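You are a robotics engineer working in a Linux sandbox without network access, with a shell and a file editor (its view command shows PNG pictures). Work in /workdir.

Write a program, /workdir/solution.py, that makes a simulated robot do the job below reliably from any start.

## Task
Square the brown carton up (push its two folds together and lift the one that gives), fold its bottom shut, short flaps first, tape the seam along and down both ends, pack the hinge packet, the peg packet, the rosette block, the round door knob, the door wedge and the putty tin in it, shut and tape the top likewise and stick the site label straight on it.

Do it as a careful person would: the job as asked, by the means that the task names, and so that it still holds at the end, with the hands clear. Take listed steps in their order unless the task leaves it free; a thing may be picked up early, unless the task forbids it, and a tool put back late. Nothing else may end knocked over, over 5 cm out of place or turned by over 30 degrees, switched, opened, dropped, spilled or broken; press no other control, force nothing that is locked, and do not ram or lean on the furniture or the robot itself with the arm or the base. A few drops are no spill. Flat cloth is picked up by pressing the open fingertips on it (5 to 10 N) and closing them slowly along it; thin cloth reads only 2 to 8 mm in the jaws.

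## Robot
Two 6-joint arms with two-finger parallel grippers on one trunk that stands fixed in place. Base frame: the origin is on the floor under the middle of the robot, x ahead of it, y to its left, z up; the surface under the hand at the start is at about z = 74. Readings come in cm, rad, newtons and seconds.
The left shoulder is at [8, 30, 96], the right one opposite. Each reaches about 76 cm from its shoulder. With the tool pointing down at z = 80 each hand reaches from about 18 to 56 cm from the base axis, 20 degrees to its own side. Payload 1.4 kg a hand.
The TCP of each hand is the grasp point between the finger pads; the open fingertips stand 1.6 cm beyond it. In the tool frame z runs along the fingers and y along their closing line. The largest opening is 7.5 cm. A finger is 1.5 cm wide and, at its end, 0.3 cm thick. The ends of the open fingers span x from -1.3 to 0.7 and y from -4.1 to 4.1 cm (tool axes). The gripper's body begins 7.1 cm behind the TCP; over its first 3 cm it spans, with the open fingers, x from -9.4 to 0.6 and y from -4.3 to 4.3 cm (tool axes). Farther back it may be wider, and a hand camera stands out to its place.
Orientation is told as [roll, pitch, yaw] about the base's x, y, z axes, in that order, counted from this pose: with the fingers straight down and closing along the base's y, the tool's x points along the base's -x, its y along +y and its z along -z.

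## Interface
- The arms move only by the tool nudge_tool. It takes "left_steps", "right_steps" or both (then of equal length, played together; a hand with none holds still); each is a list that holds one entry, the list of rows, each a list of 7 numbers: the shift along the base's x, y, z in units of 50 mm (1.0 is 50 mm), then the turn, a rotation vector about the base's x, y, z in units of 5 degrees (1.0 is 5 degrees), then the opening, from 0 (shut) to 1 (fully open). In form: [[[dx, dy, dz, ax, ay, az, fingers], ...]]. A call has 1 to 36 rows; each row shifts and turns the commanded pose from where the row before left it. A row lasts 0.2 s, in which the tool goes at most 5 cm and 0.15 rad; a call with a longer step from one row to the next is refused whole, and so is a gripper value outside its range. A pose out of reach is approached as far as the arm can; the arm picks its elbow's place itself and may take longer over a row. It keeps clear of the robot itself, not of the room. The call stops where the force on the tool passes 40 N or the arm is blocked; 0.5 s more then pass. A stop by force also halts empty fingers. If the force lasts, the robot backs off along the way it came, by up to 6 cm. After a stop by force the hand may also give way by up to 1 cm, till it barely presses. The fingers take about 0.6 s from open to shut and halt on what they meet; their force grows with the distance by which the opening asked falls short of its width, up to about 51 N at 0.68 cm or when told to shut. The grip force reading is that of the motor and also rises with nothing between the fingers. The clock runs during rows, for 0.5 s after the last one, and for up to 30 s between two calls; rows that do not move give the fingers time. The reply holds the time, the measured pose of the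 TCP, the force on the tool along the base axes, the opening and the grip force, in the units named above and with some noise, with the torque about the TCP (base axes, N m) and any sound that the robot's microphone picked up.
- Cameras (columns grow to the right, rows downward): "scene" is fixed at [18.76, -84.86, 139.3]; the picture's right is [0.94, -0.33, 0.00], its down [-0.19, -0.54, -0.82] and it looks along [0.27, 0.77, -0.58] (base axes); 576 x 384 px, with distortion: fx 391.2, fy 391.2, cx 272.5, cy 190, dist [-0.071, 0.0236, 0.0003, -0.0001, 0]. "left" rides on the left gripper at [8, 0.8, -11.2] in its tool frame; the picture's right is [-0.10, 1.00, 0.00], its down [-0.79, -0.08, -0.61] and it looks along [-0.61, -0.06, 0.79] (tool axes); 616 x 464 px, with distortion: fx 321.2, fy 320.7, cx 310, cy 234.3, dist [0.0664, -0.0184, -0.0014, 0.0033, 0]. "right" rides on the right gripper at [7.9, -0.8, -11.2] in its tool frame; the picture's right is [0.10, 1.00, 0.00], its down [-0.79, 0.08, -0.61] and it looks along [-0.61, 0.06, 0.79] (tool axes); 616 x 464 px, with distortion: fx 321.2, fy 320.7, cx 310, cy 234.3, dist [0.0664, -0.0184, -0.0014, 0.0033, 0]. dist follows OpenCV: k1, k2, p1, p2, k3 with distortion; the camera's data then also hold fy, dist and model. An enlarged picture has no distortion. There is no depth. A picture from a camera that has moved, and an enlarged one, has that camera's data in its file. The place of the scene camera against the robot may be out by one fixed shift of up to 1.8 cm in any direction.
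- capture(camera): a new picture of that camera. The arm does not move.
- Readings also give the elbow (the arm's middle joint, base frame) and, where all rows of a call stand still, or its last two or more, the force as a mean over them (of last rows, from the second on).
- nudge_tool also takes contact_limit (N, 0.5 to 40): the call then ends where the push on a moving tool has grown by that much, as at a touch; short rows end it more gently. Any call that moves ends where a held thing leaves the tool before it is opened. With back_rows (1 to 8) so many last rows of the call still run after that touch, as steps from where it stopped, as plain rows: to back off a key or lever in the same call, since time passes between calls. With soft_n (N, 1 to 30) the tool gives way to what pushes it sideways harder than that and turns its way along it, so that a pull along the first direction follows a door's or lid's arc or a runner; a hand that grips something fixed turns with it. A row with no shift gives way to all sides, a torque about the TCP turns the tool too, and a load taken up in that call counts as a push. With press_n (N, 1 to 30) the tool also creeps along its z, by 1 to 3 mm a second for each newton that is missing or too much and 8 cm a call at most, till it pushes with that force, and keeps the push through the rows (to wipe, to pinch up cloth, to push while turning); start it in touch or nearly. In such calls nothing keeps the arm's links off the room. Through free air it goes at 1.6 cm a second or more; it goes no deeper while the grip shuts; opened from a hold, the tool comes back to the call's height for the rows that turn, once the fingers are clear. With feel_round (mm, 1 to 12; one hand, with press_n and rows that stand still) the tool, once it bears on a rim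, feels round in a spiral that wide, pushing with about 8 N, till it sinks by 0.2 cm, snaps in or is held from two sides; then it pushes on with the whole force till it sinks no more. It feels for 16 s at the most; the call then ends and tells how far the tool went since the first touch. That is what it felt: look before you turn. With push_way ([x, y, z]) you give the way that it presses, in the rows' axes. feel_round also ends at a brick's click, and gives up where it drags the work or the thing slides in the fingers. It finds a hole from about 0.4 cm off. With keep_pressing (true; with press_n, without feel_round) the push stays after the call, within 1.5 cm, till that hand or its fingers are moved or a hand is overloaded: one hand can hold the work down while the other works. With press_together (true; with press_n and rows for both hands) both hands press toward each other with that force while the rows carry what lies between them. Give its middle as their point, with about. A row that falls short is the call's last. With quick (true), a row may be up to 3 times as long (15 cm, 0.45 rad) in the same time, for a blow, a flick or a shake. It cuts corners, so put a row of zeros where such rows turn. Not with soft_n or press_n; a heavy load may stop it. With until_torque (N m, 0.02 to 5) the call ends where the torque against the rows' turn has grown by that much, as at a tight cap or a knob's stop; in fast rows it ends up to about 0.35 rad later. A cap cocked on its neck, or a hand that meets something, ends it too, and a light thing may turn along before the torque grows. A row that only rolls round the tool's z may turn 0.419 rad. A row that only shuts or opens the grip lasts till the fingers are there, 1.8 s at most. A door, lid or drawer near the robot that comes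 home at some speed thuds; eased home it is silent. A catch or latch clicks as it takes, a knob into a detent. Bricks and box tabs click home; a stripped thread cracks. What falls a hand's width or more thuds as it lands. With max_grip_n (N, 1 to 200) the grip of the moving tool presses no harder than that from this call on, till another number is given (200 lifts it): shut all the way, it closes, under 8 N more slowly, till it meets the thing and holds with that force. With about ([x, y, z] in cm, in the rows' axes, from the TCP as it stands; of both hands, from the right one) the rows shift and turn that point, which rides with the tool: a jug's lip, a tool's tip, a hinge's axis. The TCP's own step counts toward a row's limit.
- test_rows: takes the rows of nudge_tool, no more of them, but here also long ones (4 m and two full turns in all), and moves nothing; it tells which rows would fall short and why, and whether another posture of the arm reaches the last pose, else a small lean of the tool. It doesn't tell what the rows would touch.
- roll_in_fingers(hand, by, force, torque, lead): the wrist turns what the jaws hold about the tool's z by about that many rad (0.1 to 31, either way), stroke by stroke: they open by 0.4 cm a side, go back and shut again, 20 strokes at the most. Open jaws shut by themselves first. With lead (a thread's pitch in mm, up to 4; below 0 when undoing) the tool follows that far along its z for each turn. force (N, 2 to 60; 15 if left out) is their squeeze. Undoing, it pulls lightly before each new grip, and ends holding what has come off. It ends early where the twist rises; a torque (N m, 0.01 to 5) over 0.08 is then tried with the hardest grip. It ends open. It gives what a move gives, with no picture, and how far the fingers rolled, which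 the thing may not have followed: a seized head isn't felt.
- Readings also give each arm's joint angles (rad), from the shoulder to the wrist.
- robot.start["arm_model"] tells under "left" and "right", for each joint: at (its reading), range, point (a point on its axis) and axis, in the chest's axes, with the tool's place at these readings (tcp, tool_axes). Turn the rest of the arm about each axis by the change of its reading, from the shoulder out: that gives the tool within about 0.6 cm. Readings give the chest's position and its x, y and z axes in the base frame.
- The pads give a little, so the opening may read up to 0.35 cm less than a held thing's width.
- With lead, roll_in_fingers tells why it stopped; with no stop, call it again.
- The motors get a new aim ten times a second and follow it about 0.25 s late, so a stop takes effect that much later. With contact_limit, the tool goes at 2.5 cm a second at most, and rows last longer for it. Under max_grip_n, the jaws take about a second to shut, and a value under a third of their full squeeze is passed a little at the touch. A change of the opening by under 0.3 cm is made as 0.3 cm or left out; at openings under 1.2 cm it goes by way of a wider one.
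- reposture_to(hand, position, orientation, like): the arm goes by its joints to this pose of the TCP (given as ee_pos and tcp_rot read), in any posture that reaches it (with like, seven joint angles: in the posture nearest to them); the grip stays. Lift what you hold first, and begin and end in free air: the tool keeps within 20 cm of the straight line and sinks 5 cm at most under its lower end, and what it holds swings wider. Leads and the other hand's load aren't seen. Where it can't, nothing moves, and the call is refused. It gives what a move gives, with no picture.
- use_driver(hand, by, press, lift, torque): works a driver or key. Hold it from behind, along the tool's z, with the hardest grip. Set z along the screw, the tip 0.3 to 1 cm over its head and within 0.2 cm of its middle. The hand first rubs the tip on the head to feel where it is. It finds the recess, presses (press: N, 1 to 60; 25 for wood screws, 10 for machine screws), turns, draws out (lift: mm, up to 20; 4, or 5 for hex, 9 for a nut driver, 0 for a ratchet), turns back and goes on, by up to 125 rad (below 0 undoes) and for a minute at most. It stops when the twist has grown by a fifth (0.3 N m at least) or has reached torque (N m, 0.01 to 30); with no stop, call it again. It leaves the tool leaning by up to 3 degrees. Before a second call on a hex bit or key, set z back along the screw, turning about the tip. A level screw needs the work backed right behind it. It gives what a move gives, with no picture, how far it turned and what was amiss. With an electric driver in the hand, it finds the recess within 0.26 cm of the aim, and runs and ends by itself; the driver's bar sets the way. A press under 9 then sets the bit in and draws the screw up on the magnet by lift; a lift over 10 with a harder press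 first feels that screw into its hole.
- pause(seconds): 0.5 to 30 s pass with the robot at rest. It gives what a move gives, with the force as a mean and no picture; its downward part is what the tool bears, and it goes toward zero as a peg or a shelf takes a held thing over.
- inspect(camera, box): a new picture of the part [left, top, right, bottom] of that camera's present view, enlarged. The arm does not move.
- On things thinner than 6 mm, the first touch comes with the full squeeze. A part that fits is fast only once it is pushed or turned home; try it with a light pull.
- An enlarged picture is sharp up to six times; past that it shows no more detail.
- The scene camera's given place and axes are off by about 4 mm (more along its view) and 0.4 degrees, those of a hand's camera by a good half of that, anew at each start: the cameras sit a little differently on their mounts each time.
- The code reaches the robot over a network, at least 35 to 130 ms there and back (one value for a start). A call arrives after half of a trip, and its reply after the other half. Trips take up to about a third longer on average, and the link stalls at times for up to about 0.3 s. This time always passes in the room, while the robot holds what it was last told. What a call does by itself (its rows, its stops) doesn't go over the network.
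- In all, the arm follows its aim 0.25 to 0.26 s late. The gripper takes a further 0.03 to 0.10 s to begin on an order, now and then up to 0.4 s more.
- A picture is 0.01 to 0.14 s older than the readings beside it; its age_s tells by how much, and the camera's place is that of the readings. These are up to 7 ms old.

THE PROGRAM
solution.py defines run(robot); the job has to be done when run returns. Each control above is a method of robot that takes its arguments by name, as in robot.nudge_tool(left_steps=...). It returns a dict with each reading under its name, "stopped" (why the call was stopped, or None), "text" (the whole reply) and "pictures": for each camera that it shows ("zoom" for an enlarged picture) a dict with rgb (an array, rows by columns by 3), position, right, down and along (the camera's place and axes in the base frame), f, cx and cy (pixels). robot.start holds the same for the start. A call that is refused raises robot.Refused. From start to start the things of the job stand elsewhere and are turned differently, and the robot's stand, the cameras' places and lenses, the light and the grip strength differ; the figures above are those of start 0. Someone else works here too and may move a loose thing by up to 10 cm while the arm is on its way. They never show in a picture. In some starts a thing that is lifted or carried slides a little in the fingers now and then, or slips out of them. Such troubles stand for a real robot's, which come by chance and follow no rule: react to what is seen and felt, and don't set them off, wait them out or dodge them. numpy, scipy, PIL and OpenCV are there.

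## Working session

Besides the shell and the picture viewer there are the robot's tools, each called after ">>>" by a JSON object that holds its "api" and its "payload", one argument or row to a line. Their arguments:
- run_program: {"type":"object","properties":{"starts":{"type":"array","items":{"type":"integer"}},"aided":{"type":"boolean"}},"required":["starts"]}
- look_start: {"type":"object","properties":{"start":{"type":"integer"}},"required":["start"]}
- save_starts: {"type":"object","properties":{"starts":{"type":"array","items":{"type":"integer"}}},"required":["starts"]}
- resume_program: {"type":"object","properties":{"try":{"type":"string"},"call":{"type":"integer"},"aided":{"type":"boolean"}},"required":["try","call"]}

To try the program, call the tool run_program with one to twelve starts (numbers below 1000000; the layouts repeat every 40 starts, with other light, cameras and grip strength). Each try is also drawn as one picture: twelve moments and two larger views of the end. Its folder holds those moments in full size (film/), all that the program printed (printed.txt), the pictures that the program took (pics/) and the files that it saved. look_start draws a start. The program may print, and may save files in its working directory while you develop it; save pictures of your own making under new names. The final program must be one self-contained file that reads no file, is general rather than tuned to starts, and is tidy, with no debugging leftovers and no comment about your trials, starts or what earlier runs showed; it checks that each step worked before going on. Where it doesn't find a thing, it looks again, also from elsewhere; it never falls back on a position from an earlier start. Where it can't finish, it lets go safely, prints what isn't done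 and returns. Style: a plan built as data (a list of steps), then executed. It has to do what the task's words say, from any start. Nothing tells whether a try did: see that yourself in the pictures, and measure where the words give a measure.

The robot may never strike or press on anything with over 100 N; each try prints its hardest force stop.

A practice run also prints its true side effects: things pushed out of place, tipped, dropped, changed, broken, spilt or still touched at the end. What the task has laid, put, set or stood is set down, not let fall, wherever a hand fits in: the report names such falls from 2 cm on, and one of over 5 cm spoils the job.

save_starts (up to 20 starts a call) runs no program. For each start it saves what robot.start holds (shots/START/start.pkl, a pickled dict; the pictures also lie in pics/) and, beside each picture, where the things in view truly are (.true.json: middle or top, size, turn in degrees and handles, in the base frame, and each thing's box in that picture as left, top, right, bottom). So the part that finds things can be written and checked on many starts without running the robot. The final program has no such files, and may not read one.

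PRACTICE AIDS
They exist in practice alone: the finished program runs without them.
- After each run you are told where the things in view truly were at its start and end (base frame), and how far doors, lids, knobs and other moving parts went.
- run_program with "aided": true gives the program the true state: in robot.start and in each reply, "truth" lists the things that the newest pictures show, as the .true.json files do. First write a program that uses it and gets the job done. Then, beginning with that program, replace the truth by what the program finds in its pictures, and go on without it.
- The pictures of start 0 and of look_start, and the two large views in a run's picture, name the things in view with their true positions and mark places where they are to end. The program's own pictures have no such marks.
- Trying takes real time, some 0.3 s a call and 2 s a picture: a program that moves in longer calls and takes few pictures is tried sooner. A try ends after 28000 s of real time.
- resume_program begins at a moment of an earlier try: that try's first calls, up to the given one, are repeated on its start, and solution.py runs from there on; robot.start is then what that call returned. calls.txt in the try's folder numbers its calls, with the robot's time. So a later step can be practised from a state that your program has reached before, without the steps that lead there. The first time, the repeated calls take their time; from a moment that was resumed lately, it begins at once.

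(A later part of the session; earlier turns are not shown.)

```bash
cd /workdir; cat src/d_fit.py src/d_see.py src/b_calib.py
```

```text
# ---------------------------------------------------------------- fitting shapes to pictures

# Each paint: its tones less those of the table, then how much its brightness, strength and hue may differ.
PAINTS = {'table': (-0.1, 0.001, 0, 0.45, 0.06, 0.07), 'card': (0.0, 0.092, -0.168, 1.1, 0.135, 0.06),
          'blue': (-0.15, -0.35, 0.45, 1.0, 0.35, 0.2), 'green': (-0.3, -0.42, -0.23, 1.0, 0.3, 0.17),
          'mahogany': (-0.15, 0.28, -0.18, 0.9, 0.17, 0.075), 'orange': (-0.25, 0.29, -0.59, 1.0, 0.32, 0.125),
          'pine': (0.35, 0.09, -0.21, 0.75, 0.135, 0.06), 'red': (-0.2, 0.72, -0.1, 1.0, 0.52, 0.16),
          'black': (-0.85, 0.01, 0.02, 0.5, 0.12, 0.12), 'white': (0.75, -0.06, 0.05, 0.35, 0.18, 0.13)}


def tones(rgb):
    """Brightness, redness and blueness of each pixel, on a scale of logarithms."""
    r, g, b = np.moveaxis(np.log(np.asarray(rgb, np.float32) + 6), -1, 0)
    return np.stack([(r + g + b) / 3, r - g, b - g], -1)


def edge_field(view):
    """Each edge of a picture as a thin line of vectors that tell its strength and twice its direction."""
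    image = cv2.GaussianBlur(tones(view.rgb) * np.float32([1, 2, 2]), (0, 0), 1.2)
    dx, dy = (np.int16(cv2.Sobel(image, -1, *order) * 500) for order in ((1, 0), (0, 1)))
    gx, gy = dx.astype(np.float32), dy.astype(np.float32)
    field = np.stack([(gy * gy - gx * gx).sum(-1), (-2 * gx * gy).sum(-1)], -1)
    faint = max(130.0, 2.5 * np.sqrt(np.median(norm(field)[view.free > 0])))
    lines = (cv2.Canny(dx, dy, 0.4 * faint, 0.6 * faint, L2gradient=True) > 0) & (view.free > 0)
    return np.float32(field / (norm(field) + faint ** 2)[..., None] * lines[..., None])


def likeness(tone, paint):
    """From -1 to 1: how well tones, counted from those of the table, suit a paint."""
    middle, leeway = np.reshape(PAINTS[paint], (2, 3))
    off = (tone - np.float32(middle)) @ np.float32(turn(X, heading(middle[1:])) / leeway)
    return 2 / (1 + (off ** 2).sum(-1) ** 2) - 1


def first_hit(eye, points, faces):
    """How far toward each point the line of sight gets before it meets a face (1: at the point)."""
    rays, sides = points - eye, np.cross(faces - eye, np.roll(faces, -1, 1) - eye)
    within = (rays @ sides.reshape(-1, 3).T).reshape(len(rays), -1, 4)
    normals = np.cross(faces[:, 2] - faces[:, 0], faces[:, 3] - faces[:, 1])
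    share = ((faces[:, 0] - eye) * normals).sum(-1) / (rays @ normals.T + 1e-9)
    return np.where(((within >= 0).all(-1) | (within <= 0).all(-1)) & (share > 0), share, np.inf).min(-1)


class Probe:
    """Short strokes on the edges of a thing and spots on its faces, with which pictures are tested for it."""

    def __init__(self, thing):
        faces, edges, paints = thing.shape()
        self.step = np.clip(norm(edges[:, 1] - edges[:, 0]).sum() / 300, 0.8, 2.0)
        counts = np.ceil(norm(edges[:, 1] - edges[:, 0]) / self.step).astype(int)
        self.edge = np.repeat(np.arange(len(edges)), counts)
        self.share = np.concatenate([(np.arange(n) + 0.5) / n for n in counts])[:, None]
        shares = (0.12, 0.5, 0.88) if len(faces) < 25 else (0.25, 0.75)
        self.blend = np.array([((1 - u) * (1 - v), u * (1 - v), u * v, (1 - u) * v) for u in shares for v in shares])
        self.paints = np.repeat(paints, len(self.blend))
        self.length = (norm(edges[:, 1] - edges[:, 0]) / np.maximum(counts, 1))[self.edge]

    def points(self, thing):
        """The middles of the strokes, a point a little along each, and the spots."""
        faces, edges, _ = thing.shape()
        a, b = edges[self.edge].transpose(1, 0, 2)
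        middles = a + (b - a) * self.share
        return np.vstack([middles, middles + (b - a) * 0.02, (self.blend @ faces).reshape(-1, 3)])

    def weights(self, thing, view, others):
        """How much each stroke and spot counts in a picture, and which strokes lie on the thing's outline."""
        faces, n = thing.shape()[0], len(self.edge)
        points = self.points(thing)
        rays = points - view.eye
        shown = first_hit(view.eye, points, np.vstack([faces, *others])) > 1 - 0.1 / norm(rays)
        shown &= view.sample(view.free, points[None])[0] > 0
        across = np.cross(points[n:2 * n] - points[:n], rays[:n])
        seen = norm(across) / (norm(points[n:2 * n] - points[:n]) * norm(rays[:n]) + 1e-9)
        across *= 0.5 / (norm(across)[:, None] + 1e-9)
        outline = np.any([np.isinf(first_hit(view.eye, points[:n] + s * across, faces)) for s in (1, -1)], 0)
        normals = np.repeat(np.cross(faces[:, 2] - faces[:, 0], faces[:, 3] - faces[:, 1]), len(self.blend), 0)
        area = np.abs((normals * rays[2 * n:]).sum(-1)) / norm(rays[2 * n:])
        return shown[:n] * seen * self.length * np.where(outline, 1, 0.6), shown[2 * n:] * area * self.paints.astype(bool), outline

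    def test(self, view, points, blur, strokes, spots):
        """For many placings of the points: how well each chosen stroke meets an edge and each spot its paint."""
        n, width = len(self.edge), max(0.9, blur * view.lens[0, 0] / norm(points[0].mean(0) - view.eye))
        pixels = np.nan_to_num(view.project(points[:, np.r_[strokes, strokes + n, spots + 2 * n]]), nan=-99).astype(np.float32)
        at, along, spot = np.split(pixels, [len(strokes), 2 * len(strokes)], 1)
        way = (along - at).view(np.complex64)[..., 0] ** 2
        field = view.blurred('edges', width, at) * 2.5 * width
        met = np.clip((field[..., 0] * way.real + field[..., 1] * way.imag) / (np.abs(way) + 1e-12), -0.3, 1)
        suited = np.zeros(spot.shape[:2])
        for paint in set(self.paints[spots]):
            suited[:, self.paints[spots] == paint] = view.blurred(paint, width, spot[:, self.paints[spots] == paint])
        return met, suited


class Merit(float):
    def __new__(cls, edges, paint, length, dull):
        merit = float.__new__(cls, min(edges - 0.22, (paint - dull) / 2, (length - 8) / 40) + 0.1 * (edges + paint - 1))
        merit.parts = np.round([edges, paint, length], 2)
        return merit


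def fit(thing, views, spread, others=(), paint=1.0):
    """Shifts, turns and bends a thing, by about the given spreads, till it best suits the pictures.

    Returns it with its merit, which is above 0 where enough of its outline shows as edges and of its faces in their paint.
    """
    probe, chance, spread = Probe(thing), np.random.default_rng(1), np.r_[spread, np.zeros(8 - len(spread))]
    free, others = np.flatnonzero(spread), [other.shape()[0] for other in others]
    dull = 0.3 if isinstance(thing, Carton) and thing.skew > -80 else 0.45
    crowd = chance.normal(size=(2000, 8)) * spread * chance.choice([0.2, 0.5, 1], (2000, 1))
    best = crowd[0] = np.zeros(8)
    for blur in np.geomspace(np.clip(spread[0] / 3, 0.6, 1.6), 0.1, 13):
        now, change = thing.varied(best), crowd - best
        base = probe.points(now)
        terms, ways, unit_ = [np.ones(len(crowd))], [base], np.zeros(8)
        for k in free:
            if k < 2:
                terms, ways, unit_[k] = terms + [change[:, k]], ways + [0 * base + np.eye(3)[k]], 1
            else:
                half, whole = (probe.points(now.varied(np.eye(8)[k] * angle)) - base for angle in (20, 40))
                sine, bow = np.tensordot(np.linalg.inv([[sin(a), 1 - cos(a)] for a in (20, 40)]), [half, whole], 1)
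                terms, ways = terms + [sin(change[:, k]), 1 - cos(change[:, k])], ways + [sine, bow]
                unit_[k] = 90 / max(norm(sine).max(), 2.0)
        points = np.tensordot(np.float32(terms).T, np.float32(ways), 1)
        edges, faces, totals = np.zeros((len(crowd), 2)), np.zeros(len(crowd)), np.full(3, 1e-6)
        for view in views:
            on_edges, on_faces, outline = probe.weights(now, view, others)
            strokes, spots = np.flatnonzero(on_edges), np.flatnonzero(on_faces * paint)
            if len(strokes):
                met, suited = probe.test(view, points, blur, strokes, spots)
                weights = np.column_stack([on_edges, on_edges * outline])[strokes]
                edges, faces, totals = edges + met @ weights, faces + suited @ on_faces[spots], totals + [*weights.sum(0), on_faces.sum()]
        score = edges[:, 0] / totals[0] + paint * faces / totals[2] - 0.004 * ((crowd[:, free] / spread[free]) ** 2).sum(1)
        order = np.argsort(-score)
        best, merit = crowd[order[0]], Merit(edges[order[0], 1] / totals[1], (1 + faces[order[0]] / totals[2]) / 2, totals[1], dull)
        steps = chance.normal(size=(300, 8)) * (chance.random((300, 8)) < 0.55) * unit_ * blur * chance.choice([0.3, 0.8, 2], (300, 1))
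        steps[:, 4:] += chance.normal(size=(300, 4)) * spread[4:] * (chance.random((300, 4)) < 0.08)
        crowd = np.vstack([crowd[order[:10]], crowd[order[np.int32(chance.exponential(40 * blur, 300)) % 300]] + steps])
    return thing.varied(best), merit


# ---------------------------------------------------------------- finding the things

CELL, FAINT = 0.4, -0.07
AHEAD, ACROSS = np.arange(12, 80, CELL), np.arange(-76, 76, CELL)
BENDS = {'skew': vec(15, 0, 0, 0, 0), 'short flaps': vec(0, 20, 20, 0, 0), 'long flaps': vec(0, 0, 0, 15, 15)}


def table_tones(views):
    """The tones of the table in one camera's pictures: of all that lies on it, it is the plainest."""
    grid = sheet(line(40, 66, 27), line(-45, 60, 100), TABLE)
    seen = np.vstack([tones(view.sample(view.rgb, grid))[view.sample(view.free, grid) > 250] for view in views])
    middle = np.median(seen[seen[:, 1] - seen[:, 2] < np.median(seen[:, 1] - seen[:, 2])], 0)
    for _ in range(3):
        middle = np.median(seen[norm(seen[:, 1:] - middle[1:]) < 0.07], 0)
    return middle


def best_fit(guesses, views, spread, others):
    """The best fit from several first guesses, each in the pictures that show it best; none may lie in another thing."""
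    faces, best = [other.shape()[0] for other in others], (guesses[0], -1.0)
    for guess in guesses:
        probe = Probe(guess)
        ranked = sorted(views, key=lambda view: -probe.weights(guess, view, faces)[0].sum() / norm(guess.centre - view.eye))
        thing, merit = fit(guess, ranked[:5], spread, others)
        if merit > best[1] and all(other.block().distance(level(thing.centre, TABLE + 0.3)) > 0 for other in others):
            best = thing, merit
    return best


class Survey:
    """Pictures of the whole table, merged into views from above."""

    def __init__(self, views):
        self.views, self.tops = views, {}

    def from_above(self, height):
        """The tones that most pictures agree on at a height, on a level grid; not a number where none shows it."""
        if height not in self.tops:
            grid, layers = sheet(AHEAD, ACROSS, TABLE + height), []
            for view in self.views:
                shown = (norm(grid - view.eye) < 3 * (view.eye[2] - TABLE - height)) & (view.sample(view.free, grid) > 250)
                layers.append(np.where(shown[..., None], tones(view.sample(view.rgb, grid)) - view.table, np.nan))
            self.tops[height] = np.ma.median(np.ma.masked_invalid(layers), 0).filled(np.nan)
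        return self.tops[height]

    def edges(self):
        """How near the table comes to the robot, and how far it goes to the right and to the left."""
        def onset(strip, count):
            return np.argmax(np.convolve(strip, [1] * 8 + [-1] * 8, 'same')[:count])

        bare = np.nan_to_num(likeness(self.from_above(0), 'table'), nan=-1) > 0
        front = np.mean([AHEAD[onset(bare[:, np.abs(ACROSS - y) < 10].mean(1), 75)] for y in (-35, 35)])
        strip = bare[(AHEAD > front + 2) & (AHEAD < 70)].mean(0)
        return front, ACROSS[onset(strip, 85)], ACROSS[-1 - onset(strip[::-1], 70)]

    def patches(self, height, paint, size, allowed):
        """The middles of the patches that best suit a paint, the best one first."""
        like = np.nan_to_num(likeness(self.from_above(height), paint), nan=-1).astype(np.float32)
        like, grid = cv2.GaussianBlur(like, (0, 0), size / 3 / CELL) - 3 * ~allowed, sheet(AHEAD, ACROSS, TABLE)
        for _ in range(4):
            middle = grid[np.unravel_index(like.argmax(), like.shape)]
            like[norm(grid - middle) < size + 2] = -9
            yield middle

    def guesses(self, name, allowed):
        """For each likely place of a thing, the ways in which it may lie there."""
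        if name == 'carton':
            return ([Carton(p, 8, -90, -88)] for p in self.patches(0, 'card', 22, allowed))
        if name == 'gun':
            return ([Thing(SIZES[name], p - turn(Z, yaw) @ ROLL, yaw, name=name) for yaw in range(0, 360, 90)]
                    for p in self.patches(4, 'orange', 9, allowed))
        if name == 'feeder':
            return ([Thing(SIZES[name], p, yaw, name=name) for yaw in (-20, 15)]
                    for p in self.patches(7.5, 'white', 8, allowed & (ACROSS < -15) & (AHEAD < 70)[:, None]))
        return ([Thing(SIZES[name], p, yaw, name=name) for yaw in range(0, TURNS[name], 90) or [0]]
                for p in self.patches(2.3, SHAPES[name][0][2][0], 4, allowed))

    def seek(self, name, others, edges, near=NONE, within=np.inf):
        """Finds a thing on the table by its paint; returns it with the merit of its fit."""
        grid, (front, right, left) = sheet(AHEAD, ACROSS, TABLE), edges
        x, y = grid[..., 0], grid[..., 1]
        allowed = np.all([x > front, x < 77, y > right, y < left, norm(grid - level(near, TABLE)) < within]
                         + [other.block().distance(grid) > 0.5 for other in others], 0)
        fits = []
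        for guesses in self.guesses(name, allowed):
            fits.append(best_fit(guesses, self.views, [2, 2, 25 * bool(TURNS.get(name, 1))], others))
            if fits[-1][1] > 0.1:
                break
        return max(fits, key=lambda found: found[1])


def others_than(bot, name):
    return [thing for other, thing in bot.things.items() if other != name]


def look_round(bot, hands, shift):
    """New pictures of the whole table, from those postures of the survey, shifted a little, that are free."""
    views = []
    for degrees in SURVEY:
        poses = {h: posture(h, np.add(degrees, [shift, 0, -abs(shift), 0, 0, 0])) for h in hands}
        poses = {h: (*pose, bot.arm[h].idle()) for h, pose in poses.items() if clearance(bot, h, pose, 7.5, blocks_of(bot)) > 3}
        if poses:
            travel(bot, **poses)
            views += [bot.look(h) for h in poses]
    travel(bot, **{h: (*posture(h, REST), bot.arm[h].idle()) for h in hands})
    return views


def take_stock(bot):
    """Finds the edges of the table and all things of the job."""
    survey = Survey(bot.known['survey'])
    edges = bot.known['edges'] = survey.edges()
    bot.known['work place'] = vec(np.clip(edges[0] + 11, 39, 45), 0, TABLE)
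    for name in ('carton', 'gun', 'feeder', *ITEMS):
        bot.things.pop(name, None)
        for shift in (0, -12, 10):
            survey = Survey(survey.views + look_round(bot, HANDS, shift)) if shift else survey
< truncated lines 260-269 >
...pected. Tape keeps it from skewing."""
    play = sum((BENDS[bend] for bend in bends), np.r_[0, 4 * (box.upper < 80)] * (box.skew > -80))
    return play * np.r_[box.lower[0] < 45, np.ones(4)]


def refit(bot, name, views, bends=(), guess=None, least=0.0):
    """Looks for a thing where it is expected and, since it may have been moved, round about. True if it is there."""
    guess, others, turns = guess or bot.things[name], others_than(bot, name), bool(TURNS.get(name, 1))
    give = play_of(guess, bends) if name == 'carton' else [6 * (name in ITEMS)]
    spreads = ((1.5, 6), (5, 16)) if least >= 0 else ((1.5, 6),)
    thing, merit = max((best_fit([guess], views, np.r_[shift, shift, angle * turns, give], others) for shift, angle in spreads),
                       key=lambda found: found[1])
    seen(bot, name, thing, merit, views)
    if merit > least:
        bot.things[name] = thing if name == 'carton' else Thing(thing.size, thing.centre, thing.yaw, name=name)
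        bot.known['last views'] = views
    return merit > least


def watch(bot, name, hands, aside):
    """Takes the hands to where their cameras see a thing well, and takes a picture with each."""
    thing, blocks, goals = bot.things[name], blocks_of(bot), {}
    target = level(thing.centre, min(thing.centre[2], 85))
    for h in hands:
        if name == 'carton':
            bearing, slope, distance = -55 * SIDE[h], 38, 47
        else:
            bearing, slope, distance = heading(target - vec(6, 30 * SIDE[h], 0)), 60, 36
        options = [(eyeing(target, bearing + aside + 15 * i, slope + 10 * j, distance + 6 * k), i * i + j * j + k * k)
                   for i in range(-2, 3) for j in range(-2, 3) for k in (-1, 0, 1, 2)]
        options.sort(key=lambda option: option[1] + 200 * max(0, 0.1 - joints(h, *option[0])[1]))
        goals[h] = (*max(options[:30], key=lambda option: min(3, clearance(bot, h, option[0], 7.5, blocks)))[0], bot.arm[h].idle())
    travel(bot, **goals)
    return [bot.look(h) for h in hands]


def find(bot, name, *bends, hands=HANDS):
    """Finds a thing anew: from where it is best seen, then from other sides, then by a search."""
    views = []
    for aside in (0, 25, -25):
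        views += watch(bot, name, hands, aside)
        if refit(bot, name, views, bends):
            return bot.things[name]
    if name == 'carton':
        box, before = bot.things[name], bot.known['carton before']
        mishaps = [before, box.but(pitch=-90 - box.pitch), *(box.but(yaw=box.yaw + angle) for angle in (45, 90, -45))]
        found = any(refit(bot, name, views, bends, guess, 0.03) for guess in mishaps)
    else:
        found = search(bot, name, hands, 17)
    require(found or refit(bot, name, views[:len(hands)], bends, least=FAINT), f'the {name} is not found')
    return bot.things[name]


def search(bot, name, hands, within):
    """Looks for a thing round about where it last was. True if it is found."""
    views = []
    for shift in (0, -12):
        views += look_round(bot, hands, shift)
        thing, merit = Survey(views).seek(name, others_than(bot, name), bot.known['edges'], bot.things[name].centre, within)
        seen(bot, name, thing, merit, views)
        if merit > 0:
            bot.things[name] = thing
            break
    return merit > 0


def approach(bot, name, plan):
    """Takes the hands to where the plan has them hover, and looks once more; follows a thing that has been moved."""
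    for _ in range(4):
        before, hover = bot.things[name], plan()[0]
        travel(bot, **hover)
        if not refit(bot, name, [bot.look(h) for h in hover]):
            find(bot, name, hands=list(hover))
            travel(bot, **plan()[0])
        after = bot.things[name]
        if norm(after.centre - before.centre) < 1.5 and abs(wrap(after.yaw - before.yaw, TURNS.get(name, 360) or 1)) < 12:
            return plan()
    raise Trouble(f'the {name} does not stay in one place')


# ---------------------------------------------------------------- pictures

FINGER_OUTLINE = np.array([(0, 464), (40, 340), (200, 170), (245, 170), (250, 335), (375, 335), (375, 160),
                           (425, 160), (616, 330), (616, 464)])


class View:
    """A picture from a hand, with the place and axes of its camera."""

    def __init__(self, camera, picture, arms):
        self.camera, self.rgb, self.table = camera, np.ascontiguousarray(picture['rgb']), arms[camera].table
        self.lens = np.array([[picture['f'], 0, picture['cx']], [0, picture.get('fy', picture['f']), picture['cy']],
                              [0, 0, 1.0]])
        self.distortion = np.array(picture.get('dist', np.zeros(5)), float)
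        axes = np.column_stack([picture[k] for k in ('right', 'down', 'along')])
        self.given = (np.array(picture['position'], float), Rotation.from_matrix(axes).as_matrix())
        self.eye, self.axes = self.given
        self.read = joints(camera, *arms[camera].read_at)[0]
        self.arms = {h: (arm.angles(), arm.opening) for h, arm in arms.items()}
        self.free = np.full(self.rgb.shape[:2], 255, np.uint8)
        self.maps = {}
        cv2.fillPoly(self.free, [FINGER_OUTLINE], 0)
        self.correct(arms[camera].offset, arms[camera].mount)
        self.hide_arms()

    def hide_arms(self):
        for hand, (q, opening) in self.arms.items():
            spheres = body(hand, q, opening)
            if hand == self.camera:
                spheres = spheres[np.r_[:2 * len(FINGER) * (opening < 7), -18:0]]
            for ball in spheres:
                ray = ball[:3] - self.eye
                aside = frame(ray, self.axes[:, 0] + 0.01)[:, :2] @ [cos(line(0, 330, 12)), sin(line(0, 330, 12))]
                rim = self.project(ball[:3] + (ball[3] + 0.5) * aside.T)
                rim = rim[np.isfinite(rim[:, 0])]
                if len(rim) > 2:
                    cv2.fillConvexPoly(self.free, cv2.convexHull(np.int32(rim)), 0)

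    def blurred(self, kind, width, pixels):
        """At the pixels: the picture's edges, or its likeness to a paint, blurred over a width."""
        if kind not in self.maps:
            self.maps[kind] = [edge_field(self) if kind == 'edges' else
                               likeness(cv2.GaussianBlur(tones(self.rgb), (0, 0), 1) - self.table, kind) * (self.free > 0)]
            self.maps[kind] += [cv2.pyrDown(self.maps[kind][0])]
            self.maps[kind] += [cv2.pyrDown(self.maps[kind][1])]
        coarse = int(np.clip(np.log2(width / 1.5), 0, 2))
        image = cv2.GaussianBlur(self.maps[kind][coarse], (0, 0), width / 2 ** coarse)
        return cv2.remap(image, np.ascontiguousarray(pixels / 2 ** coarse), None, cv2.INTER_LINEAR)

    def correct(self, offset, mount):
        """Sets the camera right; returns how it shifts and turns with each joint's offset and with its mount."""
        p0, R0 = chain(self.camera, self.read)[:2]
        p, R, points, ways = chain(self.camera, self.read + offset)
        eye, axes = p + R @ R0.T @ (self.given[0] - p0), R @ R0.T @ self.given[1]
        self.eye, self.axes = eye + axes @ mount[:3], spin(axes @ mount[3:]) @ axes
        return np.hstack([np.vstack([np.cross(ways, eye - points).T, ways.T]), np.kron(np.eye(2), axes)])

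    def project(self, points):
        d = (np.asarray(points, float) - self.eye) @ self.axes
        depth = np.where(d[..., 2] > 0.5, d[..., 2], np.nan)
        x, y = d[..., 0] / depth, d[..., 1] / depth
        k1, k2, p1, p2, _ = self.distortion
        r = np.where(x * x + y * y < 2.0, x * x + y * y, np.nan)
        gain = 1 + r * (k1 + r * k2)
        x, y = x * gain + 2 * p1 * x * y + p2 * (r + 2 * x * x), y * gain + p1 * (r + 2 * y * y) + 2 * p2 * x * y
        return np.stack([self.lens[0, 0] * x + self.lens[0, 2], self.lens[1, 1] * y + self.lens[1, 2]], -1)

    def sample(self, image, points):
        """The image's values at a two-dimensional array of points; 0 outside the picture."""
        pixels = np.nan_to_num(self.project(points), nan=-9).astype(np.float32)
        return cv2.remap(image, pixels[..., 0], pixels[..., 1], cv2.INTER_LINEAR)


def sheet(xs, ys, z):
    """A level grid of points; rows run along x."""
    return np.stack(np.broadcast_arrays(xs[:, None], ys[None, :], float(z)), -1)


# ---------------------------------------------------------------- calibration

OFFSET_SPREAD = np.radians([1.5, 1.0, 1.0, 3.0, 2.0, 2.0])


def features(view, cell=0.1):
    """Distinct spots of a picture, described as they look from straight above."""
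    grid = sheet(np.arange(20, 90, cell), np.arange(-65, 70, cell), TABLE + 1.5)
    image = view.sample(cv2.cvtColor(view.rgb, cv2.COLOR_RGB2GRAY), grid)
    valid = cv2.erode((view.sample(view.free, grid) > 250).astype(np.uint8), np.ones((9, 9), np.uint8))
    left, top, width, height = cv2.boundingRect(valid)
    part = np.s_[top:top + height, left:left + width]
    spots, looks = cv2.SIFT_create(1500, contrastThreshold=0.015).detectAndCompute(image[part], valid[part])
    if len(spots) < 2:
        return None
    places = grid[top, left] + np.array([s.pt for s in spots]) @ np.array([Y, X]) * cell
    rays = (places - view.eye) @ view.axes
    return dict(places=places, looks=looks, rays=rays[:, :2] / rays[:, 2:], angles=np.array([s.angle for s in spots]))


def matches(a, b):
    """Index pairs of the spots that two pictures share."""
    cost = (a['looks'] ** 2).sum(1)[:, None] + (b['looks'] ** 2).sum(1) - 2 * a['looks'] @ b['looks'].T
    cost[np.abs(wrap(a['angles'][:, None] - b['angles'])) > 25] = 1e6
    cost[cdist(a['places'], b['places']) > 9] = 1e6
    two = np.argpartition(cost, 1, axis=1)[:, :2]
    i, j = np.arange(len(two)), two[:, 0]
    good = (cost[i, j] < 0.6 * cost[i, two[:, 1]]) & (cost[i, j] < 260 ** 2) & (cost.argmin(0)[j] == i)
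    pairs = np.column_stack([i, j])[good]
    if len(pairs) >= 8:
        _, fits = cv2.findHomography(a['places'][pairs[:, 0], :2], b['places'][pairs[:, 1], :2], cv2.RANSAC, 1.2)
        if fits is not None and fits.sum() >= 8:
            return pairs[fits.ravel() > 0]
    return pairs[:0]


def tracks(views):
    """For each sighting of a spot that several pictures share: picture, spot, ray and first guess of its place."""
    found = [(k, f) for k, f in enumerate(map(features, views)) if f]
    starts = np.cumsum([0] + [len(f['rays']) for _, f in found])
    links = np.vstack([matches(found[a][1], found[b][1]) + starts[[a, b]] for a in range(len(found)) for b in range(a)])
    spot = connected_components(coo_matrix((np.ones(len(links)), links.T), (starts[-1],) * 2), directed=False)[1]
    picture = np.repeat([k for k, _ in found], np.diff(starts))
    count = np.bincount(spot)
    once = np.bincount(np.unique(spot * len(views) + picture) // len(views)) == count
    use = ((count > 1) & once)[spot]
    rays, places = (np.vstack([f[key] for _, f in found])[use] for key in ('rays', 'places'))
    return picture[use], np.unique(spot[use], return_inverse=True)[1], rays, places


def summed(index, values):
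    total = np.zeros((index.max() + 1, *values.shape[1:]))
    np.add.at(total, index, values)
    return total


def adjust(views):
    """The joints' offsets and the cameras' mounts with which all pictures agree best (bundle adjustment).

    Each hand picture also gets a little play of its own, for the backlash of the joints.
    """
    picture, spot, rays, places = tracks(views)
    slots = np.array([12 * HANDS.index(view.camera) for view in views])
    spread = np.r_[np.tile(np.r_[OFFSET_SPREAD, 0.15, 0.15, 0.4, [0.003] * 3], 2), np.tile([0.05] * 3 + [0.0025] * 3, len(views))]
    points = summed(spot, places) / np.bincount(spot)[:, None]
    x = np.zeros(len(spread))
    play = x[24:].reshape(-1, 6)
    for round_ in range(30):
        moves = np.zeros((len(views), 6, len(x)))
        for k, (view, slot) in enumerate(zip(views, slots)):
            moves[k, :, slot:slot + 12] = view.correct(x[slot:slot + 6], x[slot + 6:slot + 12] + play[k])
            moves[k, :, 24 + 6 * k:30 + 6 * k] = moves[k, :, slot + 6:slot + 12]
        eyes, axes = np.array([v.eye for v in views])[picture], np.array([v.axes for v in views])[picture]
        away = points[spot] - eyes
        seen = np.einsum('kij,ki->kj', axes, away)
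        miss = (seen[:, :2] / seen[:, 2:] - rays) * 320
        weight = 1 / (1 + (norm(miss) / max(0.8, 20 * 0.7 ** round_)) ** 2)
        by_point = axes.transpose(0, 2, 1)[:, :2] - (seen[:, :2] / seen[:, 2:])[:, :, None] * axes[:, None, :, 2]
        by_point *= (320 / seen[:, 2:])[:, :, None]
        by_x = np.concatenate([-by_point, np.cross(by_point, away[:, None])], 2) @ moves[picture]
        weighted = (by_point * weight[:, None, None]).transpose(0, 2, 1)
        firm, pull, mixed = (summed(spot, weighted @ m) for m in (by_point, miss[:, :, None], by_x))
        firm[:, 2, 2] += max(1e-4, 0.3 * 0.5 ** round_)
        give = np.linalg.inv(firm + 1e-5 * np.eye(3))
        root = np.repeat(np.sqrt(weight), 2)
        flat, shared = by_x.reshape(-1, len(x)) * root[:, None], mixed.reshape(-1, len(x)).T
        normal = flat.T @ flat - shared @ (give @ mixed).reshape(-1, len(x)) + np.diag(spread ** -2)
        slope = flat.T @ (miss.ravel() * root) - shared @ (give @ pull).ravel() + x * spread ** -2
        change = -np.linalg.solve(normal, slope)
        points -= (give @ (pull + (mixed @ change)[..., None]))[..., 0]
        x += change
    agreeing = np.bincount(slots[picture][norm(miss) < 1.5] // 12, minlength=2)
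    return x[:24].reshape(2, 2, 6), agreeing.min()


SURVEY = [(25, 30, 65, 70, 105, 35), (25, -10, 100, 70, 85, 75), (-25, 15, 115, 65, 45, 95), (10, 10, 125, 10, 55, 75),
          (25, 35, 85, 70, 125, -65), (-20, 25, 60, 75, 85, -90), (20, 20, 75, 75, 75, -70),
          (25, -15, 120, 55, 80, -95), (-20, -5, 125, 40, 90, -45), (-40, 10, 80, 65, 85, -25), (-45, -5, 95, 82, 90, -45)]
REST = (-25, -15, 115, 65, 90, -20)
ASIDE = (-50, -15, 115, 65, 90, -20)


def posture(hand, degrees):
    return chain(hand, np.radians(degrees))[:2]


def to_posture(bot, degrees, opening=1.0):
    bot.both(lambda h: [(*pose, opening) for pose in swing(h, bot.arm[h].aim, posture(h, degrees), 3)],
             step=4.5, turn_step=0.14, rest=1)


def calibrate(bot):
    """Looks over the table from many postures and finds from the pictures what the readings are off by."""
    views = []
    to_posture(bot, REST)
    for degrees in SURVEY:
        to_posture(bot, degrees)
        views += [bot.look(h) for h in HANDS]
    found, agreeing = adjust(views)
    require(agreeing > 150, 'the pictures of the table do not fit together')
    for arm, (offset, mount) in zip(bot.arm.values(), found):
        own = [view for view in views if view.camera == arm.hand]
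        arm.offset, arm.mount, arm.table = offset, mount, table_tones(own)
        arm.aim = arm.pose()
        for view in own:
            view.table = arm.table
    bot.known['survey'] = views
    to_posture(bot, REST)
```

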